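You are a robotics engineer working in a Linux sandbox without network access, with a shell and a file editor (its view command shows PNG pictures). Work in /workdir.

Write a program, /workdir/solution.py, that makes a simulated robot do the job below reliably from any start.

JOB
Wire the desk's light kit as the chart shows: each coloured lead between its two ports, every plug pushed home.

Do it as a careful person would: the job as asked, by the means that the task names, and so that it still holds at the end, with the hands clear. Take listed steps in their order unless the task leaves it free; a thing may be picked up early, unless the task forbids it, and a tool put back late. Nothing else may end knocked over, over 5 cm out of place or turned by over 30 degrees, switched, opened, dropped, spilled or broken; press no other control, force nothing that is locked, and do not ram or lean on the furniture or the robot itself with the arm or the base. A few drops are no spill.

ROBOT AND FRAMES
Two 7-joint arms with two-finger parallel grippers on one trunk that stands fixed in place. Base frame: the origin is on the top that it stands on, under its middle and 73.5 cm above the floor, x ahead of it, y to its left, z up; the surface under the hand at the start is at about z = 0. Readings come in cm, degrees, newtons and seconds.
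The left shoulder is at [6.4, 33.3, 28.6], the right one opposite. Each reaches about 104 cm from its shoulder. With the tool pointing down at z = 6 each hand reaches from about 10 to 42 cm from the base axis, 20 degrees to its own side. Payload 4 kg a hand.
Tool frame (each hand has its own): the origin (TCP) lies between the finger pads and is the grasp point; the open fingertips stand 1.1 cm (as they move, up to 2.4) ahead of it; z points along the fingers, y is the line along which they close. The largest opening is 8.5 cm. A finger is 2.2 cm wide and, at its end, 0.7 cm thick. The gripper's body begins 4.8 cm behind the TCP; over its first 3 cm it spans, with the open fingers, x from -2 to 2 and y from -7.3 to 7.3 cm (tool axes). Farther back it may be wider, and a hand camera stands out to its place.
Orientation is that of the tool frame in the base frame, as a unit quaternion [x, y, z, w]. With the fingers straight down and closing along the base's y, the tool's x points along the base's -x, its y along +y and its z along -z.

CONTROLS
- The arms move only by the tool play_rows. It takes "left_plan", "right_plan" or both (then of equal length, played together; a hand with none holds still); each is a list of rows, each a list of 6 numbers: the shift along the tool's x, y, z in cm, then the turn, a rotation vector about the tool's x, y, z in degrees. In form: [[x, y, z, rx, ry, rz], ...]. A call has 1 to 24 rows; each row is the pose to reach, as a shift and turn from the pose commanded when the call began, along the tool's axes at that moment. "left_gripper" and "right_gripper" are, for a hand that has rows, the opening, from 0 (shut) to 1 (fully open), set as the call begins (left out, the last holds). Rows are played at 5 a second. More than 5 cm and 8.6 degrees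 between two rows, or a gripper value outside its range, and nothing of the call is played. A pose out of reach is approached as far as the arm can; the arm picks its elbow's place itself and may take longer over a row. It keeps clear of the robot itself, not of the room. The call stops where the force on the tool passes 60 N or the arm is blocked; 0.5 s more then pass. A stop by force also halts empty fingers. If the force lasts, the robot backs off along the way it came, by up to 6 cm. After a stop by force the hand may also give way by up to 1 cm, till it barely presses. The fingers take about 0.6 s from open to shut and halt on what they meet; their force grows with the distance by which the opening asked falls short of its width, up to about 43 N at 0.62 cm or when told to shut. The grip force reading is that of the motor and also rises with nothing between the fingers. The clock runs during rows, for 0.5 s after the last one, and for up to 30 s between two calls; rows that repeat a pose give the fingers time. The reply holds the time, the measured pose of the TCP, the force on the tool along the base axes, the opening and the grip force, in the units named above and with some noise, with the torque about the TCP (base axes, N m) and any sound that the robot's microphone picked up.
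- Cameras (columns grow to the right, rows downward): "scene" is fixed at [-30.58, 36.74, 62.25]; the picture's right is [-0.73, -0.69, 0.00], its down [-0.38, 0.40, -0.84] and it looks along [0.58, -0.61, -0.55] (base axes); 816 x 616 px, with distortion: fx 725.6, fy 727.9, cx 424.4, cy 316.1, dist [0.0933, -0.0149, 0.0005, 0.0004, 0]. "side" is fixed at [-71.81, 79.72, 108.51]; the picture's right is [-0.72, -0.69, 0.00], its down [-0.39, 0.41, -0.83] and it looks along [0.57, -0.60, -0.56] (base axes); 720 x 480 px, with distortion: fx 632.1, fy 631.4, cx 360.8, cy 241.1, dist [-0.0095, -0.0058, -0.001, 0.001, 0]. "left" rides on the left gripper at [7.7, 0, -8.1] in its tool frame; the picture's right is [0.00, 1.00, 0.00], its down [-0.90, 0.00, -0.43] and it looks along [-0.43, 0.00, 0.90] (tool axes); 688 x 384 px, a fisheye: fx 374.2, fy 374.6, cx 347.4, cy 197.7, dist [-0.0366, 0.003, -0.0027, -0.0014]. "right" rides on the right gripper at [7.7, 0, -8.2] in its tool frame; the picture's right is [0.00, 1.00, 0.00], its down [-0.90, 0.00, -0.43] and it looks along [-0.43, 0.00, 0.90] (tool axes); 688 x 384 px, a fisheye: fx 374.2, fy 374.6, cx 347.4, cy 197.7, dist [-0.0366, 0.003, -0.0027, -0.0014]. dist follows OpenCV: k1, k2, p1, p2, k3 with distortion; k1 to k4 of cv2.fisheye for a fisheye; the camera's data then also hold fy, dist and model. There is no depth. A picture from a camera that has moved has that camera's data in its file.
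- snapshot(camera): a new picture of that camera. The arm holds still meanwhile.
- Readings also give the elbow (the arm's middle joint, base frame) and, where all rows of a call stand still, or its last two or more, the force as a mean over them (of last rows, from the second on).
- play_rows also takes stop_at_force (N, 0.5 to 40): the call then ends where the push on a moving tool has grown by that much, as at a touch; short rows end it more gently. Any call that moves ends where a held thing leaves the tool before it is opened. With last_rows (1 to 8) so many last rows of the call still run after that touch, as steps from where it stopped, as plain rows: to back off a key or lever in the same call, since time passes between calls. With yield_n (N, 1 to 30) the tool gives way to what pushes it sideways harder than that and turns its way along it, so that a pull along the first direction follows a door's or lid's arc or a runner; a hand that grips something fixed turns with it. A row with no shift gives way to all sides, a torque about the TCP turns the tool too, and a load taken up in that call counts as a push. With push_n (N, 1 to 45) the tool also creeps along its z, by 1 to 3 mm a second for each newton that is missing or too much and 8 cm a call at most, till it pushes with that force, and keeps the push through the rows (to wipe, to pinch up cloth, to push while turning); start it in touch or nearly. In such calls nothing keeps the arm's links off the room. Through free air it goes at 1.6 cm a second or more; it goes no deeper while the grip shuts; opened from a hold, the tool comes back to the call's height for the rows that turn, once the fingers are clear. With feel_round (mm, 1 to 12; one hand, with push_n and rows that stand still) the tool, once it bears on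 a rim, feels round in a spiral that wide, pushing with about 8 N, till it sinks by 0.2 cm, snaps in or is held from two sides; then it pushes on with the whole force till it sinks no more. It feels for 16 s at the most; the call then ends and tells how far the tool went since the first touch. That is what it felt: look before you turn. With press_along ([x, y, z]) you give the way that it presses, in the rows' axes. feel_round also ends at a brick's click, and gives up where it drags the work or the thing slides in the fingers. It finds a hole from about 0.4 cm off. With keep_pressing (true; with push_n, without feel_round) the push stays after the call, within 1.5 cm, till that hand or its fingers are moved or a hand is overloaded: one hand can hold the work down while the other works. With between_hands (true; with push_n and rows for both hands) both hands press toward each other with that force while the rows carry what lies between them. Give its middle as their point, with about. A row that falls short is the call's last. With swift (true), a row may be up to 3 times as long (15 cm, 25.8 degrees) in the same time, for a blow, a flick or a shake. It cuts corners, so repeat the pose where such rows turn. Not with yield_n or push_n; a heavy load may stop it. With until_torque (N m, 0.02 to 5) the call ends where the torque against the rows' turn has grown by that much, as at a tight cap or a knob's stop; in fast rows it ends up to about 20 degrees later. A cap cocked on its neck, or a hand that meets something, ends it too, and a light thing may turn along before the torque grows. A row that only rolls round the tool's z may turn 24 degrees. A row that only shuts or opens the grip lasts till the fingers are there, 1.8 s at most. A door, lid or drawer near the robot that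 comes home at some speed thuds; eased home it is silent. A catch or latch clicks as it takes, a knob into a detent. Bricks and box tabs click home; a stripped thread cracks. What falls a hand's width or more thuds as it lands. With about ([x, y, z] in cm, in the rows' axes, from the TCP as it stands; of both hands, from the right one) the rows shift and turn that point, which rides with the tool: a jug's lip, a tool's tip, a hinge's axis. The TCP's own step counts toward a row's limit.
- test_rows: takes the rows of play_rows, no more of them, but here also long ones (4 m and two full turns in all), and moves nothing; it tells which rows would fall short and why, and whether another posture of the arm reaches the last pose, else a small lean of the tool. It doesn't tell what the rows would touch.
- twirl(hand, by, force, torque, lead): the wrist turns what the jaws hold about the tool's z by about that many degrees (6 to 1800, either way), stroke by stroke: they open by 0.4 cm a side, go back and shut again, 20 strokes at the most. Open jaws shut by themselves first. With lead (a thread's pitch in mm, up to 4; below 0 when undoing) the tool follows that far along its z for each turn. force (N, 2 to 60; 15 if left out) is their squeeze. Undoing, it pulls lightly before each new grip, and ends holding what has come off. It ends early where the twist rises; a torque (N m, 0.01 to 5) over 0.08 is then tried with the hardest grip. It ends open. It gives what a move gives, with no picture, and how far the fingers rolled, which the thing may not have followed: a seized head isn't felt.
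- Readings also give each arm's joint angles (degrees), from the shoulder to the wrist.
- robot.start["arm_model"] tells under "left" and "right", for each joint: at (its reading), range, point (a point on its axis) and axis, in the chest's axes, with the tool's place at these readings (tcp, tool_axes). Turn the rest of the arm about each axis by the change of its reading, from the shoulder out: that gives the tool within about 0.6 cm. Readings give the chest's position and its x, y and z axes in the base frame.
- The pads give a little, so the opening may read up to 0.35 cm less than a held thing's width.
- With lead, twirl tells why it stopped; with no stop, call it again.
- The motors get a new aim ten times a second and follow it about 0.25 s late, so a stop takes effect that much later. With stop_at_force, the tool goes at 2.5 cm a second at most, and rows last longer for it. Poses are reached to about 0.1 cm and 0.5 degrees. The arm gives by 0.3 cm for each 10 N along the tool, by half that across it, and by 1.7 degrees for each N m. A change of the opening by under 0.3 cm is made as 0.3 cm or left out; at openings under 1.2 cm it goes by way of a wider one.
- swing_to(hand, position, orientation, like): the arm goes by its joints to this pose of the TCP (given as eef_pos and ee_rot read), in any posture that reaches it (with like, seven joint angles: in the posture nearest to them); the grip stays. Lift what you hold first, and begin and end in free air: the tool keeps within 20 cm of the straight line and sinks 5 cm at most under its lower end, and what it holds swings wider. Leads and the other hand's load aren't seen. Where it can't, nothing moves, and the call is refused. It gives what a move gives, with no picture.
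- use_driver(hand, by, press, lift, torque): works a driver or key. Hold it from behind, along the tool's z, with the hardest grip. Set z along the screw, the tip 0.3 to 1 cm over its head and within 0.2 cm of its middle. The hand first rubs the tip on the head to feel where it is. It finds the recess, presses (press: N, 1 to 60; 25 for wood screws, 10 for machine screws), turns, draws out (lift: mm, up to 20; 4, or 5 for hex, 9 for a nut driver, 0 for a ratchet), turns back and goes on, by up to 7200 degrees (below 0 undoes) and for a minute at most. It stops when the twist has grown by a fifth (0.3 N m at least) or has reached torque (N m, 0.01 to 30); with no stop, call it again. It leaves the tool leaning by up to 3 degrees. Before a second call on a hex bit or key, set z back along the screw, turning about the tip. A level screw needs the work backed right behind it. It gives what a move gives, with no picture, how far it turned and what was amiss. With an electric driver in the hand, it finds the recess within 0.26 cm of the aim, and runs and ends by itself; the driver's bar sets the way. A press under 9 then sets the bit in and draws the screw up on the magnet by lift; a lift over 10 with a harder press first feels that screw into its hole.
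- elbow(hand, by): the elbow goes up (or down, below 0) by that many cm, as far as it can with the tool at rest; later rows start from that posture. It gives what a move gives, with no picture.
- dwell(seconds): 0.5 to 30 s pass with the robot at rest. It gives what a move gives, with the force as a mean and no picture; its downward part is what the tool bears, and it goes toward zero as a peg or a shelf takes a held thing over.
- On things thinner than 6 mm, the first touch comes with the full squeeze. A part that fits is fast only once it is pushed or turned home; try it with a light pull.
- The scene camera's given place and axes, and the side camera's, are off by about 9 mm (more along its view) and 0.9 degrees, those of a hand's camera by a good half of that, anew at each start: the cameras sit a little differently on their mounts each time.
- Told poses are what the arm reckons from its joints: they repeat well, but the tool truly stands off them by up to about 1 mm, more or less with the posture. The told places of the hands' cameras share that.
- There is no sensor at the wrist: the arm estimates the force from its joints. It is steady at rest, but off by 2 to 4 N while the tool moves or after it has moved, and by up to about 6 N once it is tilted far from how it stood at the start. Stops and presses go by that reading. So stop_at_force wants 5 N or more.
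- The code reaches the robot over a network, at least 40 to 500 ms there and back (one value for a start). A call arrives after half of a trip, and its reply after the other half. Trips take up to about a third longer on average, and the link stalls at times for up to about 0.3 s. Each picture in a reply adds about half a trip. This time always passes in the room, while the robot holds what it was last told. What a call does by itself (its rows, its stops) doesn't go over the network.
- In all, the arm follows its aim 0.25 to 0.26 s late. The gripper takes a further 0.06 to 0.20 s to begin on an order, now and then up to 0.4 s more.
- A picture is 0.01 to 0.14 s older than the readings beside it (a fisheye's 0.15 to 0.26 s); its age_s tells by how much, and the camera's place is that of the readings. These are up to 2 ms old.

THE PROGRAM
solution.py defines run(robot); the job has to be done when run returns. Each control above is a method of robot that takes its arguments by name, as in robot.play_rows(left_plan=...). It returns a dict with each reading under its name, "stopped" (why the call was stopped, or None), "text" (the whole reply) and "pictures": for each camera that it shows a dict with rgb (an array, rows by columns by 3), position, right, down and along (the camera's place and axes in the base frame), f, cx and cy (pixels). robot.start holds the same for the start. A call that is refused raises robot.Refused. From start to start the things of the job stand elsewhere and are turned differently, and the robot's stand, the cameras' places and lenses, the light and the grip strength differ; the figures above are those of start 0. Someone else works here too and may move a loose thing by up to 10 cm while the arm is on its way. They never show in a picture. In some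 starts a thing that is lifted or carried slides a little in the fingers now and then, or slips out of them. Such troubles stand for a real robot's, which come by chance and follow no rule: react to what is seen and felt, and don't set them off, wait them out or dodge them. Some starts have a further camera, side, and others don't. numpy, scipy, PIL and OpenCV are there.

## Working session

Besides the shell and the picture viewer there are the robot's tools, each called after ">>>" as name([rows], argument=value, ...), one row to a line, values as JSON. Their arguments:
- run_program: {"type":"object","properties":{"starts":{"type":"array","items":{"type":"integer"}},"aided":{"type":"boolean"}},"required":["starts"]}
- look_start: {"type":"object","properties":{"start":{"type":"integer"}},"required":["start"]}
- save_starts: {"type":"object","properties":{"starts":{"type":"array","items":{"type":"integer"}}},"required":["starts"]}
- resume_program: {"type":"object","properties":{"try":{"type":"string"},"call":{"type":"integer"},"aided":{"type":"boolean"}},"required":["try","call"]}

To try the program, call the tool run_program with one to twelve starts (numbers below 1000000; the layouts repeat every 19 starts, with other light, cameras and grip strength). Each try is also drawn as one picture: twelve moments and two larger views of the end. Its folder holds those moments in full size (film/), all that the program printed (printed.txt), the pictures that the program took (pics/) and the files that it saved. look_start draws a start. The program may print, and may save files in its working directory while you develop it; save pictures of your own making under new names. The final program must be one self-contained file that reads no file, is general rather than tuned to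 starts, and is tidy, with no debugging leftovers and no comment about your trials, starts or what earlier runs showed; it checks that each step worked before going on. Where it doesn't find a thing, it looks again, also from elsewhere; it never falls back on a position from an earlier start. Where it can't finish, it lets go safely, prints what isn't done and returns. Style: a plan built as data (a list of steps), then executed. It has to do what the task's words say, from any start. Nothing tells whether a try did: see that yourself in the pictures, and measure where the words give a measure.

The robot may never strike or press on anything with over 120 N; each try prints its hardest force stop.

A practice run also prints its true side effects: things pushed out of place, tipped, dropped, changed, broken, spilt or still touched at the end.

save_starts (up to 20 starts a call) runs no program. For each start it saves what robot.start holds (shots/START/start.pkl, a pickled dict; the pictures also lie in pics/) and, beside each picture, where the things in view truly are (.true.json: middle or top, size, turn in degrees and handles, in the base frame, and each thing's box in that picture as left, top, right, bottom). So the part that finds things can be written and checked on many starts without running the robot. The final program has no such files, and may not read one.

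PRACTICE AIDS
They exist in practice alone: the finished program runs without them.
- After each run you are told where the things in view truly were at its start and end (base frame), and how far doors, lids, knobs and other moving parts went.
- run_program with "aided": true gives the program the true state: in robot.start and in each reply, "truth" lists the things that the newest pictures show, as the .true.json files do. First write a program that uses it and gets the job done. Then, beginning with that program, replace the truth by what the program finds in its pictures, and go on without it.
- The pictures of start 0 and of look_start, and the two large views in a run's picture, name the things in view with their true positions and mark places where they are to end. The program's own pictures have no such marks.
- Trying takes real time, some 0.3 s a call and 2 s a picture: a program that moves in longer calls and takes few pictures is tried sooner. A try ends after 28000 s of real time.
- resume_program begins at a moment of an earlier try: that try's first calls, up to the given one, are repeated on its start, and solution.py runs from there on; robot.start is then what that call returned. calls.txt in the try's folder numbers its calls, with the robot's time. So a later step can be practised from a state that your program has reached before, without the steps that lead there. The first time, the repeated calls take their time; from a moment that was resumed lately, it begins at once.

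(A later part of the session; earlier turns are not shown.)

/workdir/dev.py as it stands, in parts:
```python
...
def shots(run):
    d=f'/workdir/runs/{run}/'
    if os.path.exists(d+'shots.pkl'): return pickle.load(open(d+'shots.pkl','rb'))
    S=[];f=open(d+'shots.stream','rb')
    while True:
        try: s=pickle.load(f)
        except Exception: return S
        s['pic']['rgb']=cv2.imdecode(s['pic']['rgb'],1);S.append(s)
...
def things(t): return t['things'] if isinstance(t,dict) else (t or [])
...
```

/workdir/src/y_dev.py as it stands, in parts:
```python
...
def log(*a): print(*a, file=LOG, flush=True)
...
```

>>> run_program(starts=[0,1,2,3,4,5,6,7,8,12], aided=true)

```text
start 0: the program ran to its end; ended at 581 s after 254 calls; force stops 0; side effects: none; picture: runs/009_start0/film.png
truly, at the start (base frame, cm): black lead middle [15.4, -0.6, 0.3]; black plug middle [17.2, 11.8, 0.6], turned -13.0 degrees; black plug middle [19.2, -12.5, 0.6], turned -158.0 degrees; red lead middle [21.1, 1.2, 0.3]; red plug middle [23.9, 13.4, 0.7], turned -17.0 degrees; red plug middle [23.9, -11.0, 0.7], turned -163.0 degrees; yellow lead middle [18.2, -31.8, 0.3]; yellow plug middle [20.0, -19.5, 0.7], turned -12.0 degrees; yellow plug middle [22.0, -43.8, 0.7], turned -158.0 degrees; blue lead middle [26.5, -16.4, 0.3]; blue plug middle [29.9, -4.3, 0.7], turned -20.0 degrees; blue plug middle [28.7, -28.7, 0.7], turned -166.0 degrees; amber bulb middle [41.5, -56.3, 4.7], turned -90.0 degrees; white bulb middle [33.5, -56.3, 4.7], turned -90.0 degrees; amber bulb middle [25.5, -56.3, 4.7], turned -90.0 degrees; end cap middle [42.5, -62.8, 1.4], turned -90.0 degrees
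truly, at the end (base frame, cm): black lead middle [23.9, 6.6, 3.1]; black plug middle [31.0, 11.0, 3.7], turned -90.0 degrees; black plug middle [31.0, 2.2, 3.7], turned -90.0 degrees; red lead middle [23.9, -7.6, 2.9]; red plug middle [31.0, -3.8, 3.7], turned -90.0 degrees; red plug middle [31.0, -11.5, 3.7], turned -90.0 degrees; yellow lead middle [24.1, -21.5, 2.9]; yellow plug middle [31.0, -16.0, 3.7], turned -89.0 degrees; yellow plug middle [31.0, -27.0, 3.7], turned -90.0 degrees; blue lead middle [24.3, -26.8, 3.1]; blue plug middle [31.0, -20.5, 3.7], turned -90.0 degrees; blue plug middle [31.0, -33.1, 3.7], turned -90.0 degrees; amber bulb middle [25.5, -56.3, 4.7], turned -90.0 degrees; white bulb middle [33.5, -56.3, 4.7], turned -90.0 degrees; white bulb middle [17.5, -56.3, 4.7], turned -90.0 degrees; amber bulb middle [41.5, -56.3, 4.7], turned -90.0 degrees
All four leads are wired as the chart shows, with every plug home.

start 1: the program ran to its end; ended at 625 s after 270 calls; force stops 0; side effects: none; picture: runs/009_start1/film.png
truly, at the start (base frame, cm): black lead middle [13.1, -7.1, 0.3]; black plug middle [14.0, 5.4, 0.6], turned -9.0 degrees; black plug middle [17.6, -18.7, 0.6], turned -154.0 degrees; red lead middle [15.7, 3.5, 0.3]; red plug middle [19.4, 15.6, 0.7], turned -22.0 degrees; red plug middle [17.2, -8.6, 0.7], turned -168.0 degrees; yellow lead middle [27.4, -17.6, 0.3]; yellow plug middle [30.0, -5.3, 0.7], turned -16.0 degrees; yellow plug middle [30.3, -29.7, 0.7], turned -162.0 degrees; blue lead middle [25.9, -26.1, 0.4]; blue plug middle [28.1, -13.8, 0.7], turned -13.0 degrees; blue plug middle [29.0, -38.2, 0.7], turned -161.0 degrees; amber bulb middle [41.5, -51.3, 4.7], turned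 -90.0 degrees; white bulb middle [33.5, -51.3, 4.7], turned -90.0 degrees; amber bulb middle [25.5, -51.3, 4.7], turned -90.0 degrees; end cap middle [42.5, -57.8, 1.4], turned -90.0 degrees
truly, at the end (base frame, cm): black lead middle [24.6, 9.7, 3.3]; black plug middle [31.0, 16.0, 3.7], turned -89.0 degrees; black plug middle [31.0, 7.2, 3.7], turned -89.0 degrees; red lead middle [25.2, 0.1, 3.0]; red plug middle [31.0, 1.2, 3.7], turned -91.0 degrees; red plug middle [31.0, -6.5, 3.7], turned -91.0 degrees; yellow lead middle [24.1, -16.6, 2.8]; yellow plug middle [31.0, -11.0, 3.7], turned -89.0 degrees; yellow plug middle [31.0, -22.0, 3.7], turned -90.0 degrees; blue lead middle [24.3, -21.7, 3.0]; blue plug middle [31.0, -15.5, 3.7], turned -90.0 degrees; blue plug middle [31.0, -28.1, 3.7], turned -90.0 degrees; amber bulb middle [25.5, -51.3, 4.7], turned -90.0 degrees; white bulb middle [33.5, -51.3, 4.7], turned -90.0 degrees; white bulb middle [17.5, -51.3, 4.7], turned -90.0 degrees; amber bulb middle [41.5, -51.3, 4.7], turned -90.0 degrees
All four leads are wired as the chart shows, with every plug home.

start 2: the program ran to its end; ended at 482 s after 212 calls; force stops 0; side effects: none; picture: runs/009_start2/film.png
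truly, at the start (base frame, cm): black lead middle [27.3, 5.8, 0.3]; black plug middle [29.4, 18.1, 0.6], turned -14.0 degrees; black plug middle [30.6, -6.2, 0.6], turned -160.0 degrees; red lead middle [11.0, -6.7, 0.4]; red plug middle [11.2, 5.8, 0.7], turned -5.0 degrees; red plug middle [16.3, -18.0, 0.7], turned -150.0 degrees; yellow lead middle [13.4, -20.1, 0.3]; yellow plug middle [18.4, -8.7, 0.7], turned -28.0 degrees; yellow plug middle [13.7, -32.6, 0.7], turned -174.0 degrees; blue lead middle [22.2, -24.7, 0.3]; blue plug middle [24.1, -12.3, 0.7], turned -13.0 degrees; blue plug middle [25.8, -36.6, 0.7], turned -159.0 degrees; amber bulb middle [41.5, -51.3, 4.7], turned -90.0 degrees; white bulb middle [33.5, -51.3, 4.7], turned -90.0 degrees; amber bulb middle [25.5, -51.3, 4.7], turned -90.0 degrees; bulb holder middle [29.5, -51.3, 1.3], turned -90.0 degrees
truly, at the end (base frame, cm): black lead middle [23.9, 11.6, 2.7]; black plug middle [31.0, 16.0, 3.6], turned -90.0 degrees; black plug middle [31.0, 7.2, 3.6], turned -90.0 degrees; red lead middle [23.9, -2.6, 2.8]; red plug middle [31.0, 1.2, 3.6], turned -90.0 degrees; red plug middle [31.0, -6.5, 3.7], turned -90.0 degrees; yellow lead middle [24.1, -16.5, 2.8]; yellow plug middle [31.0, -11.0, 3.7], turned -90.0 degrees; yellow plug middle [31.0, -22.0, 3.7], turned -90.0 degrees; blue lead middle [24.4, -21.8, 2.7]; blue plug middle [31.0, -15.5, 3.7], turned -89.0 degrees; blue plug middle [31.0, -28.1, 3.7], turned -90.0 degrees; amber bulb middle [25.5, -51.3, 4.7], turned -90.0 degrees; white bulb middle [33.5, -51.3, 4.7], turned -90.0 degrees; white bulb middle [17.5, -51.3, 4.7], turned -90.0 degrees; amber bulb middle [41.5, -51.3, 4.7], turned -90.0 degrees
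All four leads are wired as the chart shows, with every plug home.

start 3: the program ran to its end; ended at 580 s after 248 calls; force stops 0; side effects: none; picture: runs/009_start3/film.png
truly, at the start (base frame, cm): black lead middle [13.3, -5.2, 0.3]; black plug middle [14.6, 7.2, 0.6], turned -10.0 degrees; black plug middle [17.5, -16.9, 0.6], turned -156.0 degrees; red lead middle [18.7, 8.3, 0.3]; red plug middle [20.1, 20.7, 0.7], turned -11.0 degrees; red plug middle [22.6, -3.5, 0.7], turned -157.0 degrees; yellow lead middle [11.8, -18.1, 0.4]; yellow plug middle [15.9, -6.3, 0.7], turned -24.0 degrees; yellow plug middle [13.3, -30.5, 0.7], turned -169.0 degrees; blue lead middle [26.1, -25.0, 0.3]; blue plug middle [30.1, -13.2, 0.7], turned -23.0 degrees; blue plug middle [27.6, -37.4, 0.7], turned -169.0 degrees; amber bulb middle [41.5, -51.3, 4.7], turned -90.0 degrees; white bulb middle [33.5, -51.3, 4.7], turned -90.0 degrees; end cap middle [42.5, -57.8, 1.4], turned -90.0 degrees; amber bulb middle [25.5, -51.3, 4.7], turned -90.0 degrees
truly, at the end (base frame, cm): black lead middle [25.0, 11.7, 2.6]; black plug middle [31.0, 16.0, 3.7], turned -90.0 degrees; black plug middle [31.0, 7.2, 3.6], turned -90.0 degrees; red lead middle [23.9, -2.6, 2.8]; red plug middle [31.0, 1.2, 3.7], turned -90.0 degrees; red plug middle [31.0, -6.5, 3.7], turned -90.0 degrees; yellow lead middle [24.1, -16.1, 2.8]; yellow plug middle [31.0, -11.0, 3.6], turned -90.0 degrees; yellow plug middle [31.0, -21.9, 3.7], turned -91.0 degrees; blue lead middle [24.4, -21.9, 2.6]; blue plug middle [31.0, -15.5, 3.7], turned -90.0 degrees; blue plug middle [31.0, -28.1, 3.7], turned -90.0 degrees; amber bulb middle [25.5, -51.3, 4.7], turned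 -90.0 degrees; white bulb middle [33.5, -51.3, 4.7], turned -90.0 degrees; white bulb middle [17.5, -51.3, 4.7], turned -90.0 degrees; amber bulb middle [41.5, -51.3, 4.7], turned -90.0 degrees
All four leads are wired as the chart shows, with every plug home.

start 4: the program ran to its end; ended at 495 s after 216 calls; force stops 0; side effects: none; picture: runs/009_start4/film.png
truly, at the start (base frame, cm): black lead middle [15.2, -5.8, 0.3]; black plug middle [23.5, 3.5, 0.6], turned -46.0 degrees; black plug middle [11.7, -17.8, 0.6], turned 168.0 degrees; red lead middle [9.0, -6.1, 0.3]; red plug middle [16.2, 4.1, 0.7], turned -40.0 degrees; red plug middle [6.9, -18.4, 0.7], turned 175.0 degrees; yellow lead middle [16.4, -16.0, 0.3]; yellow plug middle [19.4, -3.9, 0.7], turned -19.0 degrees; yellow plug middle [18.8, -28.3, 0.7], turned -164.0 degrees; blue lead middle [20.8, -25.4, 0.3]; blue plug middle [26.4, -14.7, 0.7], turned -33.0 degrees; blue plug middle [19.6, -38.1, 0.7], turned -179.0 degrees; amber bulb middle [41.5, -51.3, 4.7], turned -90.0 degrees; white bulb middle [33.5, -51.3, 4.7], turned -90.0 degrees; amber bulb middle [25.5, -51.3, 4.7], turned -90.0 degrees; end cap middle [42.5, -57.8, 1.4], turned -90.0 degrees
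truly, at the end (base frame, cm): black lead middle [23.9, 11.6, 3.0]; black plug middle [31.0, 16.0, 3.7], turned -90.0 degrees; black plug middle [31.0, 7.2, 3.7], turned -90.0 degrees; red lead middle [23.9, -2.6, 3.0]; red plug middle [31.0, 1.2, 3.7], turned -90.0 degrees; red plug middle [31.0, -6.5, 3.7], turned -90.0 degrees; yellow lead middle [24.1, -16.5, 3.3]; yellow plug middle [31.0, -11.0, 3.8], turned -90.0 degrees; yellow plug middle [31.0, -22.0, 3.8], turned -89.0 degrees; blue lead middle [24.4, -21.1, 3.1]; blue plug middle [31.0, -15.5, 3.7], turned -90.0 degrees; blue plug middle [31.0, -28.1, 3.7], turned -90.0 degrees; amber bulb middle [25.5, -51.3, 4.7], turned -90.0 degrees; white bulb middle [33.5, -51.3, 4.7], turned -90.0 degrees; white bulb middle [17.5, -51.3, 4.7], turned -90.0 degrees; amber bulb middle [41.5, -51.3, 4.7], turned -90.0 degrees
All four leads are wired as the chart shows, with every plug home.

start 5: the program ran to its end; ended at 518 s after 241 calls; force stops 0; side effects: none; picture: runs/009_start5/film.png
truly, at the start (base frame, cm): black lead middle [27.0, 7.1, 0.3]; black plug middle [30.1, 19.1, 0.6], turned -19.0 degrees; black plug middle [29.4, -5.2, 0.6], turned -164.0 degrees; red lead middle [12.8, -0.8, 0.3]; red plug middle [20.2, 9.3, 0.7], turned -41.0 degrees; red plug middle [10.4, -13.0, 0.7], turned 174.0 degrees; yellow lead middle [21.3, -19.4, 0.5]; yellow plug middle [19.2, -7.2, 0.7], turned 4.0 degrees; yellow plug middle [29.1, -29.1, 0.7], turned -135.0 degrees; blue lead middle [19.6, -22.7, 0.3]; blue plug middle [26.9, -12.6, 0.7], turned -38.0 degrees; blue plug middle [17.2, -35.0, 0.7], turned 175.0 degrees; amber bulb middle [41.5, -51.3, 4.7], turned -90.0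 degrees; white bulb middle [33.5, -51.3, 4.7], turned -90.0 degrees; end cap middle [42.5, -57.8, 1.4], turned -90.0 degrees; amber bulb middle [25.5, -51.3, 4.7], turned -90.0 degrees
truly, at the end (base frame, cm): black lead middle [23.9, 11.7, 3.0]; black plug middle [31.0, 16.0, 3.7], turned -90.0 degrees; black plug middle [31.0, 7.2, 3.7], turned -90.0 degrees; red lead middle [23.9, -2.6, 3.1]; red plug middle [31.0, 1.2, 3.7], turned -90.0 degrees; red plug middle [31.0, -6.5, 3.7], turned -90.0 degrees; yellow lead middle [24.1, -16.5, 3.2]; yellow plug middle [31.0, -11.0, 3.8], turned -90.0 degrees; yellow plug middle [31.0, -22.0, 3.7], turned -90.0 degrees; blue lead middle [24.4, -21.8, 2.9]; blue plug middle [31.0, -15.5, 3.7], turned -90.0 degrees; blue plug middle [31.0, -28.1, 3.7], turned -90.0 degrees; amber bulb middle [25.5, -51.3, 4.7], turned -90.0 degrees; white bulb middle [33.5, -51.3, 4.7], turned -90.0 degrees; white bulb middle [17.5, -51.3, 4.7], turned -90.0 degrees; amber bulb middle [41.5, -51.3, 4.7], turned -90.0 degrees
approach: the arm can't follow the way
All four leads are wired as the chart shows, with every plug home.

start 6: the program ran to its end; ended at 702 s after 283 calls; force stops 0; side effects: none; picture: runs/009_start6/film.png
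truly, at the start (base frame, cm): black lead middle [27.8, 6.2, 0.3]; black plug middle [30.5, 18.4, 0.6], turned -17.0 degrees; black plug middle [30.6, -5.9, 0.6], turned -163.0 degrees; red lead middle [18.4, 9.3, 0.3]; red plug middle [21.3, 21.4, 0.7], turned -18.0 degrees; red plug middle [20.9, -3.0, 0.7], turned -164.0 degrees; yellow lead middle [15.3, -25.3, 0.3]; yellow plug middle [14.4, -12.9, 0.7], turned 0.0 degrees; yellow plug middle [21.5, -36.2, 0.7], turned -146.0 degrees; blue lead middle [25.9, -25.3, 0.3]; blue plug middle [29.5, -13.3, 0.7], turned -22.0 degrees; blue plug middle [27.7, -37.6, 0.7], turned -167.0 degrees; amber bulb middle [41.5, -51.3, 4.7], turned -90.0 degrees; white bulb middle [33.5, -51.3, 4.7], turned -90.0 degrees; end cap middle [42.5, -57.8, 1.4], turned -90.0 degrees; amber bulb middle [25.5, -51.3, 4.7], turned -90.0 degrees
truly, at the end (base frame, cm): black lead middle [24.0, 11.8, 2.5]; black plug middle [31.0, 16.0, 3.7], turned -90.0 degrees; black plug middle [31.0, 7.2, 3.6], turned -90.0 degrees; red lead middle [23.9, -2.6, 2.8]; red plug middle [31.0, 1.2, 3.7], turned -90.0 degrees; red plug middle [31.0, -6.5, 3.7], turned -90.0 degrees; yellow lead middle [24.1, -16.5, 2.9]; yellow plug middle [31.0, -11.0, 3.6], turned -90.0 degrees; yellow plug middle [31.0, -22.0, 3.7], turned -90.0 degrees; blue lead middle [24.4, -21.9, 2.8]; blue plug middle [31.0, -15.5, 3.7], turned -90.0 degrees; blue plug middle [31.0, -28.1, 3.7], turned -90.0 degrees; amber bulb middle [25.5, -51.3, 4.7], turned -90.0 degrees; white bulb middle [33.5, -51.3, 4.7], turned -90.0 degrees; white bulb middle [17.5, -51.3, 4.7], turned -90.0 degrees; amber bulb middle [41.5, -51.3, 4.7], turned -90.0 degrees
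All four leads are wired as the chart shows, with every plug home.

start 7: the program ran to its end; ended at 550 s after 240 calls; force stops 0; side effects: none; picture: runs/009_start7/film.png
truly, at the start (base frame, cm): black lead middle [26.3, 7.2, 0.3]; black plug middle [29.4, 19.3, 0.6], turned -19.0 degrees; black plug middle [28.8, -5.1, 0.6], turned -164.0 degrees; red lead middle [12.0, 0.1, 0.3]; red plug middle [19.6, 10.0, 0.7], turned -42.0 degrees; red plug middle [9.4, -12.2, 0.7], turned 172.0 degrees; yellow lead middle [14.4, -17.2, 0.3]; yellow plug middle [17.9, -5.2, 0.7], turned -21.0 degrees; yellow plug middle [16.3, -29.5, 0.7], turned -167.0 degrees; blue lead middle [25.2, -25.0, 0.3]; blue plug middle [25.5, -12.6, 0.7], turned -6.0 degrees; blue plug middle [30.3, -36.5, 0.7], turned -152.0 degrees; amber bulb middle [41.5, -51.3, 4.7], turned -90.0 degrees; white bulb middle [33.5, -51.3, 4.7], turned -90.0 degrees; end cap middle [42.5, -57.8, 1.4], turned -90.0 degrees; amber bulb middle [25.5, -51.3, 4.7], turned -90.0 degrees
truly, at the end (base frame, cm): black lead middle [23.9, 11.7, 2.8]; black plug middle [31.0, 16.0, 3.7], turned -90.0 degrees; black plug middle [31.0, 7.2, 3.6], turned -90.0 degrees; red lead middle [23.9, -2.6, 2.8]; red plug middle [31.0, 1.2, 3.7], turned -90.0 degrees; red plug middle [31.0, -6.5, 3.6], turned -90.0 degrees; yellow lead middle [24.1, -16.5, 2.9]; yellow plug middle [31.0, -11.0, 3.7], turned -90.0 degrees; yellow plug middle [31.0, -22.0, 3.7], turned -90.0 degrees; blue lead middle [24.4, -21.8, 2.7]; blue plug middle [31.0, -15.5, 3.7], turned -90.0 degrees; blue plug middle [31.0, -28.1, 3.7], turned -90.0 degrees; amber bulb middle [25.5, -51.3, 4.7], turned -90.0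 degrees; white bulb middle [33.5, -51.3, 4.7], turned -90.0 degrees; white bulb middle [17.5, -51.3, 4.7], turned -90.0 degrees; amber bulb middle [41.5, -51.3, 4.7], turned -90.0 degrees
All four leads are wired as the chart shows, with every plug home.

start 8: the program ran to its end; ended at 598 s after 293 calls; force stops 0; side effects: none; picture: runs/009_start8/film.png
truly, at the start (base frame, cm): black lead middle [27.5, -8.2, 0.3]; black plug middle [30.1, 4.0, 0.6], turned -17.0 degrees; black plug middle [30.4, -20.4, 0.6], turned -162.0 degrees; red lead middle [11.8, -13.7, 0.3]; red plug middle [16.7, -2.2, 0.7], turned -27.0 degrees; red plug middle [12.4, -26.2, 0.7], turned -173.0 degrees; yellow lead middle [14.6, -31.5, 0.3]; yellow plug middle [19.5, -20.1, 0.7], turned -28.0 degrees; yellow plug middle [15.0, -44.0, 0.7], turned -173.0 degrees; blue lead middle [24.9, -40.6, 0.3]; blue plug middle [26.5, -28.3, 0.7], turned -12.0 degrees; blue plug middle [28.7, -52.5, 0.7], turned -158.0 degrees; white bulb middle [33.5, -66.3, 4.7], turned -90.0 degrees; amber bulb middle [41.5, -66.3, 4.7], turned -90.0 degrees; amber bulb middle [25.5, -66.3, 4.7], turned -90.0 degrees; bulb holder middle [29.5, -66.3, 1.3], turned -90.0 degrees
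truly, at the end (base frame, cm): black lead middle [24.9, -5.6, 2.5]; black plug middle [31.0, 1.0, 3.7], turned -90.0 degrees; black plug middle [31.0, -7.9, 3.7], turned -88.0 degrees; red lead middle [24.9, -15.3, 2.9]; red plug middle [31.0, -13.8, 3.7], turned -91.0 degrees; red plug middle [31.0, -21.5, 3.7], turned -90.0 degrees; yellow lead middle [24.1, -31.5, 3.2]; yellow plug middle [31.0, -26.0, 3.7], turned -89.0 degrees; yellow plug middle [31.0, -37.0, 3.7], turned -90.0 degrees; blue lead middle [24.4, -36.8, 3.0]; blue plug middle [31.0, -30.5, 3.7], turned -90.0 degrees; blue plug middle [31.0, -43.1, 3.7], turned -90.0 degrees; amber bulb middle [25.5, -66.3, 4.7], turned -90.0 degrees; white bulb middle [33.5, -66.3, 4.7], turned -90.0 degrees; white bulb middle [17.5, -66.3, 4.7], turned -90.0 degrees; castor holder middle [29.8, 61.7, 1.7], turned -90.0 degrees
approach: the arm can't follow the way
approach: the arm can't follow the way
approach: the arm can't follow the way
approach: the arm can't follow the way
approach: the arm can't follow the way
All four leads are wired as the chart shows, with every plug home.

start 12: the program ran to its end; ended at 564 s after 252 calls; force stops 0; side effects: none; picture: runs/009_start12/film.png
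truly, at the start (base frame, cm): black lead middle [25.0, -13.2, 0.3]; black plug middle [27.8, -1.0, 0.6], turned -17.0 degrees; black plug middle [27.8, -25.4, 0.6], turned -163.0 degrees; red lead middle [18.5, -10.5, 0.3]; red plug middle [23.4, 1.0, 0.7], turned -27.0 degrees; red plug middle [19.1, -23.0, 0.7], turned -173.0 degrees; yellow lead middle [17.5, -45.0, 0.3]; yellow plug middle [19.6, -32.7, 0.7], turned -14.0 degrees; yellow plug middle [20.9, -57.0, 0.7], turned -160.0 degrees; blue lead middle [24.6, -46.1, 0.3]; blue plug middle [29.5, -34.6, 0.7], turned -27.0 degrees; blue plug middle [25.2, -58.6, 0.7], turned -173.0 degrees; amber bulb middle [41.5, -71.3, 4.7], turned -90.0 degrees; white bulb middle [33.5, -71.3, 4.7], turned -90.0 degrees; amber bulb middle [25.5, -71.3, 4.7], turned -90.0 degrees; end cap middle [42.5, -77.8, 1.4], turned -90.0 degrees
truly, at the end (base frame, cm): black lead middle [24.5, -10.0, 2.7]; black plug middle [31.0, -4.0, 3.7], turned -90.0 degrees; black plug middle [31.0, -12.8, 3.7], turned -90.0 degrees; red lead middle [25.4, -19.8, 3.2]; red plug middle [31.0, -18.8, 3.7], turned -90.0 degrees; red plug middle [31.0, -26.5, 3.7], turned -91.0 degrees; yellow lead middle [24.1, -36.5, 2.9]; yellow plug middle [31.0, -31.0, 3.7], turned -90.0 degrees; yellow plug middle [31.0, -42.0, 3.7], turned -90.0 degrees; blue lead middle [24.4, -41.9, 2.6]; blue plug middle [31.0, -35.5, 3.7], turned -90.0 degrees; blue plug middle [31.0, -48.1, 3.7], turned -90.0 degrees; amber bulb middle [25.5, -71.3, 4.7], turned -90.0 degrees; castor holder middle [29.8, 56.7, 1.7], turned -90.0 degrees; white bulb middle [33.5, -71.3, 4.7], turned -90.0 degrees; white bulb middle [17.5, -71.3, 4.7], turned -90.0 degrees
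pinch: the fingers came down on something
All four leads are wired as the chart shows, with every plug home.
```

View /workdir/runs/009_start8/film.png

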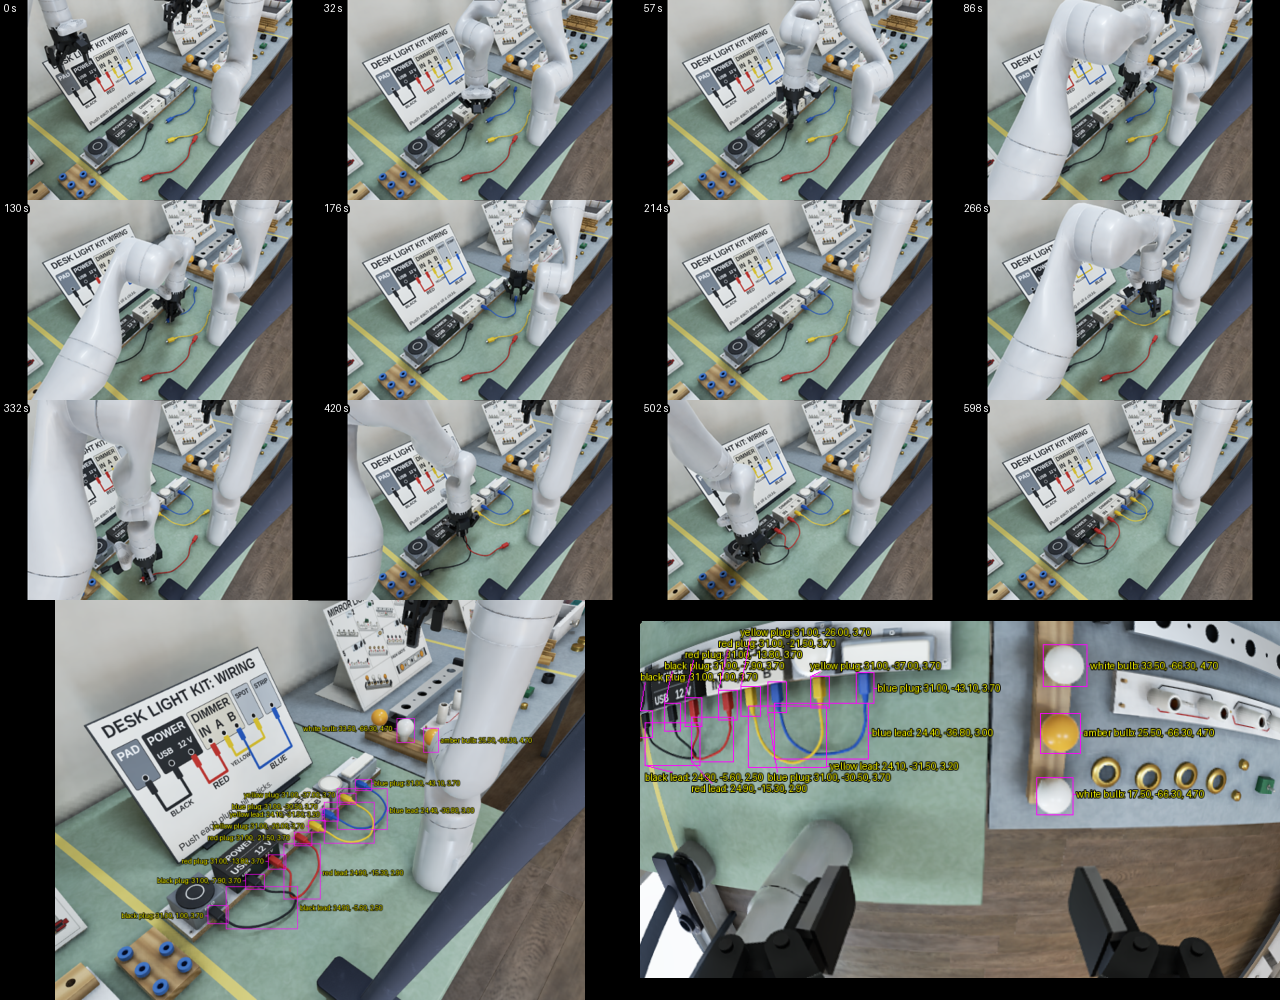

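```bash
cd /workdir; cat > sm.py <<'E'
import sys,re,glob
for d in sorted(glob.glob(f'/workdir/runs/{sys.argv[1]}*')):
    L=open(d+'/log.txt').read().splitlines();print('==',d.split('/')[-1]);cur=''
    for l in L:
        t=l.strip()
        if t.startswith('adjust'): print('  ',re.sub(r'np.int64|array|[() ]+',' ',t[t.index('] 0.')+1:]).replace('  ',' '))
        elif t.startswith('CARRY'):
            if cur: print(cur)
            m=re.match(r'CARRY (\w+) (.*?) (left|right) (\[.*?\]) (\S+) grasp (\[.*?\]) (\[.*?\]) (\w+) goal (\[.*?\]) (None|\[.*?\]) (\S+) (\S+) (\S+)',t).groups()
            f=lambda s:','.join('%.0f'%float(x) for x in s.strip('[]').split()[:2])
            z=abs(float(m[6].strip('[]').split()[2]))
            cur=f" {m[0][:3]} {m[1] if m[1]!='None' else 'SHIFT'+('' if m[9]=='None' else ' cord '+f(m[9]))+'>'+f(m[8])} {m[2][0]} {f(m[3])},{m[4]} {m[7][0]}{'' if z>.999 else '~'} o{m[11]}"+(f' r{m[12]}' if float(m[12]) else '')
        elif t.startswith('aim ['):
            v=[float(x) for x in re.findall(r'-?\d+\.?\d*',t)]
            if max(abs(v[0]),abs(v[1]))>.3 or v[4]<.88 or abs(v[3])>3: cur+=f' |aim {v[0]},{v[1]},{v[3]} q{v[4]}'
        elif t.startswith('aim cord'): cur+=' |c'+t[8:14]
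        elif t.startswith('held'):
            v=[float(x) for x in re.findall(r'-?\d+\.?\d*',t)]
            if abs(v[0])>.2 or abs(v[2])>.12 or abs(v[4])>2.5 or v[6]<.85: cur+=f' |held x{v[0]} z{v[2]} p{v[4]} q{v[6]}'
        elif t.startswith(('touch','felt','pushed')):
            v=[float(x) for x in re.findall(r'-?\d+\.?\d*',t)];cur+=f' |{t[0]}{v[0]}'+(f'({v[2]},{v[3]})' if t[0]!='t' and max(abs(v[2]),abs(v[3]))>.14 else '')+(' NOCLICK' if 'False' in t else '')
        elif t.startswith(('SETBACK','Traceback')): cur+=' !!'+t[8:]
    print(cur)
E
python sm.py 009
```

```text
== 009_start0
    0.2417336780091769  [ 0.07, 0.06, -0.52, 0.1 , 0.03, 0.01] ,  [ 32.45, -15.87, 0.08]  [-0.16, 0.09, -1.17, -0.34, -0.88, -0.27] ,  [ 32.49, -15.96, 0.08] 0.035778259401090924
 yel DIMMER A l 20,-19,78 R o2.8 |t0.43 |p-0.03
 bla POWER USB l 19,-12,-68 R o3.1 |t0.41 |p-0.04
 red DIMMER IN l 24,-11,-73 R o2.3 |t0.41 |p-0.07
 red SHIFT>15,0 l 21,5,80 R o2.2
 bla SHIFT cord 11,1>12,9 l 7,3,152 F~ o1.7 |c 1.110
 bla PAD r 9,12,136 R o3.1 |aim 0.49,-0.5,2.1 q0.98 |t0.46 |p-0.06
 blu SHIFT cord 25,-20>22,-29 l 30,-4,70 F o1.7 |c 1.110
 red POWER 12 V l 14,1,102 R o2.8 |t0.36 |p-0.11
 yel SPOT l 19,-32,-90 R~ o2.8 |t0.43 |p-0.06
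 blu DIMMER B l 21,-15,69 R~ o2.0 |t0.5 |p-0.01
 blu STRIP l 30,-33,-29 R~ o2.8 |t0.44 |p-0.07
== 009_start1
    0.1603472101560744  [ 0.35, -0.04, -0.12, 0.03, 0.2 , -0.13] ,  [ 32.45, -11.01, -0.1 ]  [-0.33, 0.12, -0.72, -0.3 , -0.38, 0.3 ] ,  [ 32.45, -11.02, -0.1 ] 0.03613521180202557
 bla POWER USB l 18,-19,-64 R o3.1 |t0.48 |p-0.06
 red POWER 12 V r 19,16,68 R o2.8 |t0.45 |p-0.03
 bla PAD r 9,4,141 R~ o3.1 |held x-0.07 z0.08 p-2.82 q0.95 |t0.76 |f-0.07(0.01,0.53) |p-0.2(0.03,0.25)
 red DIMMER IN r 14,-3,-109 R o2.8 |t0.49 |p-0.06
 blu SHIFT cord 25,-24>22,-20 l 28,-14,78 R o1.7 |c -0.09
 blu SHIFT cord 23,-18>19,-16 l 29,-11,50 R o1.7 |c 0.150
 blu DIMMER B l 23,-8,69 R o2.8 |t0.45 |p-0.04
 yel SHIFT cord 26,-20>18,-14 l 30,-30,-72 R~ o1.7 |c 1.110
 yel SPOT l 19,-25,-92 R~ o2.8 |t0.47 |p-0.09
 blu STRIP l 11,-23,-123 R~ o2.8 |t0.44 |p-0.15
 yel SHIFT cord 25,-10>22,-11 l 27,-7,49 R o1.7 |c -0.04
 yel DIMMER A l 24,-8,55 R o2.8 |t0.39 |p-0.08
== 009_start12
    0.24096791209867233  [-0.1 , -0.27, 0.25, -0.54, 0.02, 0.11] ,  [ 32.45, -30.98, -0.1 ]  [ 0.54, -0.22, 0.69, 0.06, 0.07, 0.53] ,  [ 32.41, -30.97, -0.1 ] 0.04342008163706355
 blu STRIP r 25,-58,-84 R o2.3 |t0.36 |p-0.21
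 blu SHIFT cord 26,-37>22,-38 l 29,-35,37 R~ o1.7 |c -0.09 !!pinch the fingers came down on something
 red POWER 12 V l 23,1,63 R o2.8 |t0.44 |p-0.07
 yel SPOT r 21,-57,-71 R~ o2.8 |t0.33 |p-0.18
 bla SHIFT>23,-24 l 28,-25,-72 R~ o2.5
 bla POWER USB l 23,-24,-82 R o3.1 |held x-0.08 z-0.01 p-0.87 q0.84 |t0.49 |p-0.11
 bla PAD l 27,-0,39 R~ o3.1 |t0.44 |p-0.03
 red DIMMER IN l 12,-18,-129 R~ o2.8 |t0.4 |p-0.1
 blu SHIFT cord 26,-36>22,-37 l 29,-34,36 R o1.7 |c 0.200
 blu DIMMER B l 24,-34,58 R o2.8 r-10 |t0.63 |p-0.08
 yel DIMMER A l 18,-29,82 R o2.8 |t0.72 |p-0.1
== 009_start2
    0.21763305695037585  [-0.13, 0.8 , -1.07, -0.12, 0.06, 0.1 ] ,  [ 32.52, -10.9 , 0.14]  [-0.08, 0.44, -0. , -0.58, -0.01, 0.41] ,  [ 32.46, -10.93, 0.14] 0.0386293432465367
 blu DIMMER B l 24,-12,78 R o2.8 |t0.44 |p-0.12
 blu STRIP l 24,-32,-70 R~ o2.8 |t0.44 |p-0.12
 yel DIMMER A l 18,-9,62 R o2.8 |t0.46 |p-0.18
 bla SHIFT cord 26,9>22,5 l 29,18,76 R~ o1.7 |c 1.110
 bla PAD l 26,14,71 R~ o3.1 |t0.49 |p-0.3
 bla POWER USB l 24,-0,-63 R o3.1 |t0.48 |p-0.47
 red DIMMER IN l 21,-16,-50 R~ o2.3 |t0.43 |p-0.55
 red POWER 12 V l 12,6,122 R o2.8 |t0.42 |p-0.41
 yel SPOT l 15,-26,-109 R~ o2.8 |t0.45 |p-0.15
== 009_start3
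    0.20924487461308156  [ 0.15, 0.09, 0.64, 0.11, 0.11, -0.42] ,  [ 32.44, -10.95, -0.04]  [0.26, 0.23, 1.02, 0.17, 0.2 , 0. ] ,  [ 32.5 , -11. , -0.04] 0.022575560925124926
 red DIMMER IN l 23,-3,-67 R o2.8 |t0.43 |p-0.18
 red POWER 12 V l 18,10,93 R~ o2.3 |t0.43 |p-0.64
 bla POWER USB l 17,-17,-65 R o3.1 |t0.58 |p-0.24
 blu SHIFT cord 26,-32>23,-31 l 28,-37,-79 R~ o1.7 |c -0.14
 blu STRIP l 23,-37,-94 R~ o2.8 |t0.4 |p-0.12
 blu DIMMER B l 28,-14,41 R~ o2.8 |t0.46 |p-0.11
 yel SPOT l 14,-20,-94 R~ o2.8 |t0.42 |p-0.16
 yel SHIFT cord 22,-9>16,-13 l 21,-1,107 F o1.7 |c -0.19
 yel DIMMER A l 13,-6,121 F~ o2.8 |held x0.01 z-0.0 p-0.38 q0.58 |t0.4 |p-0.2
 bla SHIFT cord 12,-1>17,-5 l 8,-2,-163 F~ o1.7 |c 0.050
 bla PAD l 11,-8,-135 R o3.1 |t0.56 |p-0.08
== 009_start4
    0.2304924846406307  [-0.38, -0.62, 1.19, -0.14, -0.12, 0.22] ,  [ 32.5 , -10.97, 0.08]  [ 0.21, 0.03, 0.25, 0.3 , -0.11, 0.07] ,  [ 32.54, -11.02, 0.08] 0.051837106629674806
 bla PAD l 24,4,43 R o3.1 |t0.46 |p-0.08
 blu STRIP l 20,-38,-90 R~ o2.8 |t0.68 |p-0.06
 blu DIMMER B l 26,-14,40 R o2.8 |t0.41 |p-0.03
 yel DIMMER A l 20,-4,72 R o2.8 |t0.57 |p-0.04
 yel SPOT l 19,-28,-91 R~ o2.8 |t0.57 |p-0.03
 bla SHIFT cord 17,8>17,8 l 14,-0,-98 F o1.7 |c 0.200
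 red DIMMER IN l 7,-17,-104 R~ o2.8 |t0.42 |p-0.1
 bla POWER USB l 13,3,-116 R o3.1 |t0.45 |p-0.08
 red POWER 12 V l 17,7,88 R o2.8 |t0.41 |p-0.06
== 009_start5
    0.2145595226642724  [ 0.21, 0.04, 0.15, -0.5 , 0.37, 0.07] ,  [ 32.47, -11.01, 0.03]  [ 0.73, -0.22, -0.28, -0.21, 0.05, 0.24] ,  [ 32.48, -11.08, 0.03] 0.028661143909653644
 yel SPOT l 29,-29,-46 R~ o2.8 |t0.43 |p-0.03
 blu DIMMER B l 27,-13,52 R~ o2.8 |t0.41 |p-0.03
 yel DIMMER A l 19,-7,84 R o2.8 |t0.53 |p0.05
 blu STRIP l 18,-32,-99 R~ o2.8 !!approach the arm can't follow the way
 blu STRIP l 18,-32,-99 R~ o2.8 |t0.41 |p-0.05
 red POWER 12 V l 20,9,50 R o2.8 |t0.47 |p-0.02
 bla SHIFT cord 25,5>18,15 r 29,-5,-73 F o1.7 |c 0.050
 red DIMMER IN l 12,-12,-125 R o2.8 |t0.42 |p-0.01
 bla POWER USB l 14,4,-111 R o3.1 |t0.6 |p0.02
 bla PAD r 29,21,36 R~ o2.3 |aim 0.22,-0.37,-1.7 q0.98 |t0.4 |p-0.19
== 009_start6
    0.21157140081927875  [-0.55, -0.41, 0.57, 0.16, 0.15, 0.16] ,  [ 32.47, -11.12, -0.04]  [-0.12, 0.82, 0.32, -0.28, 0.26, 0.12] ,  [ 32.44, -11.12, -0.04] 0.021398996569288623
 red POWER 12 V r 21,21,71 R o2.8 |t0.39 |p-0.15
 blu SHIFT cord 26,-19>21,-24 l 29,-13,68 R~ o1.7 |c 0.100
 blu STRIP l 28,-40,-49 R~ o2.3 |t0.76 |f-0.1(0.19,0.15)
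 blu SHIFT cord 20,-18>18,-20 l 22,-15,63 R o1.7 |c 1.110
 blu DIMMER B l 20,-16,69 R o2.8 |t0.44 |p-0.14
 yel DIMMER A l 14,-13,90 R o2.8 |t0.48 |p-0.15
 red SHIFT cord 19,-9>16,-8 l 20,-12,-76 R o1.7 |c -0.09
 yel SPOT l 19,-27,-92 R~ o2.8 |t0.73 |p-0.17
 bla SHIFT cord 26,4>19,9 l 31,-6,-73 R~ o1.7 |c 0.050
 bla SHIFT cord 19,4>16,9 l 19,-2,-92 R o1.7 |c 1.110
 red DIMMER IN l 12,-5,-108 R o2.8 |t0.7 |p-0.13
 bla POWER USB l 17,2,-80 R o3.1 |t0.5 |p-0.16
 bla PAD r 30,20,25 R~ o2.6 |t0.38 |p-0.2
== 009_start7
    0.1931405038364843  [ 0.18, 0.16, 0.7 , 0.01, 0.02, -0.12] ,  [ 32.45, -10.93, 0.09]  [-0.23, -0.39, 0.19, -0.25, -0.33, 0.17] ,  [ 32.49, -10.99, 0.09] 0.02618604384368741
 blu DIMMER B l 26,-13,84 R o2.8 |t0.41 |p-0.13
 blu STRIP l 26,-31,-56 R~ o2.8 |t0.47 |p-0.11
 yel DIMMER A l 18,-5,69 R o2.8 |t0.42 |p-0.26
 yel SPOT l 17,-27,-101 R~ o2.8 |t0.42 |p-0.14
 red POWER 12 V l 20,10,49 R~ o2.8 |t0.4 |p-0.29
 bla SHIFT cord 25,4>20,14 r 29,-5,-73 R o1.7 |c -0.04
 red DIMMER IN l 11,-11,-129 R o2.8 |t0.4 |p-0.2
 bla POWER USB l 20,4,-88 R o3.1 |t0.46 |p-0.27
 bla PAD r 29,21,35 R~ o2.3 |held x-0.02 z-0.01 p-3.2 q0.97 |t0.53 |p-0.32
== 009_start8
    0.2111810272746944  [ 0.28, -0.13, 0.82, 0.16, -0.39, 0.18] ,  [ 32.5 , -26.07, -0.05]  [ 0.14, -0.02, -1.28, 0.14, -0.28, -0.22] ,  [ 32.47, -26. , -0.05] 0.04371175383997674
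 blu DIMMER B l 27,-28,79 R~ o2.8 |t0.51 |p-0.07
 blu STRIP r 25,-47,-62 R~ o2.8 |t0.49 |p-0.04
 yel DIMMER A l 19,-20,63 R o2.8 |t0.44 |p-0.06
 yel SHIFT cord 19,-30>20,-31 l 16,-41,-107 F o1.7 |c -0.09
 yel SPOT l 16,-42,-104 R~ o2.8 r-10 !!approach the arm can't follow the way
 yel SPOT l 16,-42,-104 R~ o2.8 r-10 !!approach the arm can't follow the way
 yel SPOT l 16,-42,-104 R~ o2.8 r-10 !!approach the arm can't follow the way
 yel SPOT l 16,-42,-104 R~ o2.8 r-10 !!approach the arm can't follow the way
 red POWER 12 V l 17,-2,63 R o2.8 |t0.46 |p-0.04
 yel SPOT l 16,-42,-104 R~ o2.8 r-10 !!approach the arm can't follow the way
 bla SHIFT cord 26,-10>23,-7 l 30,-21,-72 R~ o1.7 |c 0.050
 bla POWER USB l 27,-18,-69 R~ o2.3 |held x-0.13 z0.05 p3.64 q0.93 |t0.42 |p-0.12
 red DIMMER IN l 13,-16,-121 R o2.8 |t0.57 |p-0.05
 bla PAD l 26,3,55 R o3.1 |t0.44 |p-0.05
 yel SHIFT cord 18,-31>20,-32 l 16,-42,-105 F~ o1.7 |c 1.110
 yel SPOT l 17,-41,-97 R~ o2.8 r-10 |held x-0.09 z-0.07 p-1.88 q0.84 |t0.67 |p-0.07
```

```bash
cd /workdir && grep -B12 -m1 "SETBACK" runs/009_start8/log.txt | cut -c1-420; echo; grep -B8 -m1 "SETBACK" runs/009_start5/log.txt | cut -c1-420; echo; grep -B12 -m1 "SETBACK" runs/009_start12/log.txt | cut -c1-330; grep -h "refused\|  test" runs/009*/log.txt | cut -c1-250 | sort | uniq -c
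```

```text
  rank black POWER USB [ 30.49 -20.54   0.6 ] -72 0.98 harm 2.7 way None
  rank black PAD [30.16  4.07  0.6 ] 72 0.94 harm 2.7 way None
  rank red DIMMER IN [ 12.43 -26.16   0.7 ] -84 0.98 harm 13.7 way 0.8
  rank red POWER 12 V [16.76 -2.12  0.7 ] 63 0.98 harm 8.5 way 0.0
  rank yellow SPOT [ 16.28 -41.85   0.7 ] -104 0.98 harm 0.0 way 1.6
CARRY yellow SPOT left [ 16.28 -41.85   0.7 ] -104 grasp [ 16.4  -41.33   2.59] [-0.03 -0.12 -0.99] REV goal [ 30.48 -36.74   5.56] None 3.2 2.8 -10 [ 75.  71. -35.  24.  31.  82.  16.]
 step use left 291
 step approach left 291
      refused it found no way there; nothing moved
      test left hand would fall short: row 2 (row 2: the arm would meet the robot's body; short by 10.8 cm and 33.0 degrees; no clear posture reaches the last pose from here; it does with the tool turned by [-16.0, 26.0, -3.0] degrees about the base axes)
      refused it found no way there; nothing moved
      test left hand would fall short: row 2 (row 2: the arm would meet the robot's body; short by 10.8 cm and 33.0 degrees; no clear posture reaches the last pose from here; it does with the tool turned by [-16.0, 26.0, -3.0] degrees about the base axes)
SETBACK approach the arm can't follow the way

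      play left 3 None [ 18.33 -28.04  30.  ] [ 18.29 -28.05  30.03] F [0.3, 0.8, -1.0] w 8.51 None  220.8
      swing left [ 18.33 -28.04  30.  ] [ 0.   -0.01 -0.02] [ 43.  52. -81.  68.  56.  77. 168.] [ 43.  51. -79.  68.  54.  76. 169.] None 229.6
      play left 6 None [ 18.33 -28.04  11.16] [ 18.33 -27.95  11.17] F [0.5, 0.2, -0.2] w 8.51 None  231.4
      test left hand would fall short: row 3, 4, 5 (row 3: the arm would meet the robot's body; short by 5.3 cm and 0.0 degrees; another posture of the arm reaches the last pose)
      play left 3 None [ 18.33 -28.04  22.  ] [ 18.26 -28.02  22.06] F [-0.2, 0.6, -0.6] w 8.51 None  232.7
      swing left [ 18.33 -28.04  22.  ] [-0.06  0.01  0.01] [ 54.  39. -37.  78.  21.  50.   7.] [ 54.  39. -37.  78.  22.  51.   6.] None 241.3
      play left 4 None [ 18.33 -28.04  11.16] [ 18.34 -28.04  11.16] F [-0.9, 0.2, -0.5] w 8.51 None  242.8
      test left hand would fall short: row 3 (row 3: the arm would meet the robot's body; short by 5.3 cm and 0.0 degrees; another posture of the arm reaches the last pose)
SETBACK approach the arm can't follow the way

CARRY blue None left [ 28.65 -34.55   0.7 ] 37 grasp [ 26.05 -36.75   2.58] [-0.14 -0.11 -0.98] REV goal [ 22.23 -38.35   2.73] [ 25.72 -37.01   0.22] 4.7 1.7 0.0 [  70.   68.    6.   27.  -16.   83. -104.]
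 step use right 177
      swing right [ 25.99 -55.    36.  ] [-0.01 -0.02  0.  ] [-35.  -2.  12.  99.   1.  83.  47.] [-40.  -2.   8.  99.   0.  83.  48.] None 184.3
 step approach left 138
      play left 24 None [ 27.29 -35.8   11.44] [ 27.4  -35.83  11.63] F [1.1, 1.8, 0.0] w 8.51 None  190.1
      play left 1 None [ 27.29 -35.8   11.44] [ 27.44 -35.83  11.67] F [1.0, 2.1, 0.0] w 8.51 None  190.9
 step take_aim left 191
    SHOT 19 take_aim [('bla', [27.8, -1.0, 0.6], 73, 90), ('bla', [27.8, -25.4, 0.6], -73, 90), ('red', [23.4, 1.0, 0.7], 63, 90), ('red', [19.1, -23.0, 0.7], -83, 90), ('yel', [19.6, -32.7, 0.7], 76, 90), ('yel', [20.9, -57.0, 0.7], -70, 90), ('blu', [28.6, -34.7, 0.7], 37, 90), ('blu', [31.0, -48.1, 3.6], 0, 92)]
    aim cord -0.09999999999999898
 step pinch left 191
      play left 4 1.7 [ 26.81 -36.04   8.49] [ 26.96 -36.12   8.73] F [1.4, 0.5, -0.1] w 1.66 None  192.5
      play left 17 None [ 25.99 -36.68   2.58] [ 26.11 -36.77   2.78] F [2.4, 1.7, 0.0] w 1.66 None  196.5
SETBACK pinch the fingers came down on something
     15       refused it found no way there; nothing moved
      1       test left hand would fall short: row 1, 2, 3 (row 1: the arm would meet the robot's body; short by 1.1 cm and 0.0 degrees; another posture of the arm reaches the last pose)
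      2       test left hand would fall short: row 2 (row 2: the arm would meet the robot's body; short by 10.8 cm and 33.0 degrees; no clear posture reaches the last pose from here; it does with the tool turned by [-15.0, 26.0, -3.0] degrees about the base 
      2       test left hand would fall short: row 2 (row 2: the arm would meet the robot's body; short by 10.8 cm and 33.0 degrees; no clear posture reaches the last pose from here; it does with the tool turned by [-16.0, 26.0, -3.0] degrees about the base 
      2       test left hand would fall short: row 2 (row 2: the arm would meet the robot's body; short by 5.3 cm and 23.0 degrees; no clear posture reaches the last pose from here; it does with the tool turned by [-16.0, 26.0, -3.0] degrees about the base a
      2       test left hand would fall short: row 2 (row 2: the arm would meet the robot's body; short by 5.4 cm and 24.0 degrees; no clear posture reaches the last pose from here; it does with the tool turned by [-15.0, 26.0, -3.0] degrees about the base a
      2       test left hand would fall short: row 2 (row 2: the arm would meet the robot's body; short by 5.5 cm and 24.0 degrees; no clear posture reaches the last pose from here; it does with the tool turned by [-15.0, 26.0, -3.0] degrees about the base a
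      1       test left hand would fall short: row 3 (row 3: the arm would meet the robot's body; short by 5.3 cm and 0.0 degrees; another posture of the arm reaches the last pose)
      1       test left hand would fall short: row 3, 4 (row 3: the arm would meet the robot's body; short by 5.3 cm and 0.0 degrees; another posture of the arm reaches the last pose)
      1       test left hand would fall short: row 3, 4, 5 (row 3: the arm would meet the robot's body; short by 5.3 cm and 0.0 degrees; another posture of the arm reaches the last pose)
      1       test left hand would fall short: row 3, 4, 5 (row 3: the arm would meet the robot's body; short by 5.4 cm and 0.0 degrees; another posture of the arm reaches the last pose)
```

```bash
cd /workdir && cat > mv.py <<'E'
from dev import *
# moves of leads that were not being carried, between successive pictures
for d in sorted(glob.glob(f'/workdir/runs/{sys.argv[1]}*')):
    run=d.split('/')[-1];S=shots(run);last=None;out=[]
    for i,s in enumerate(S):
        T={}
        for t in things(s['truth']):
            if 'lead' in t['name']: T[t['name']]=np.array(t['centre'])
        if last and s['tag'] in('take_aim','view_ports') or (last and s['tag']=='survey' and S[i-1]['tag']=='survey'):
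            for k in T:
                if k in last and np.linalg.norm(T[k]-last[k])>.5: out.append((i,s['tag'],k,T[k]-last[k]))
        last=T
    print(run,len(S),out)
E
python mv.py 009; grep -h "  play" runs/009*/log.txt | grep -o "stopped in row [0-9]* ([a-z]* hand): .\{0,70\}" | sed 's/row [0-9]* ([a-z]* hand)//' | sort | uniq -c
```

```text
009_start0 56 []
009_start1 59 []
009_start12 56 []
009_start2 50 []
009_start3 56 []
009_start4 50 []
009_start5 52 []
009_start6 62 []
009_start7 56 []
009_start8 66 []
      2 stopped in : it sank and bears again, or is held from two sides; the commanded pose
    110 stopped in : the force on the tool changed by as much as was asked; the commanded p
```

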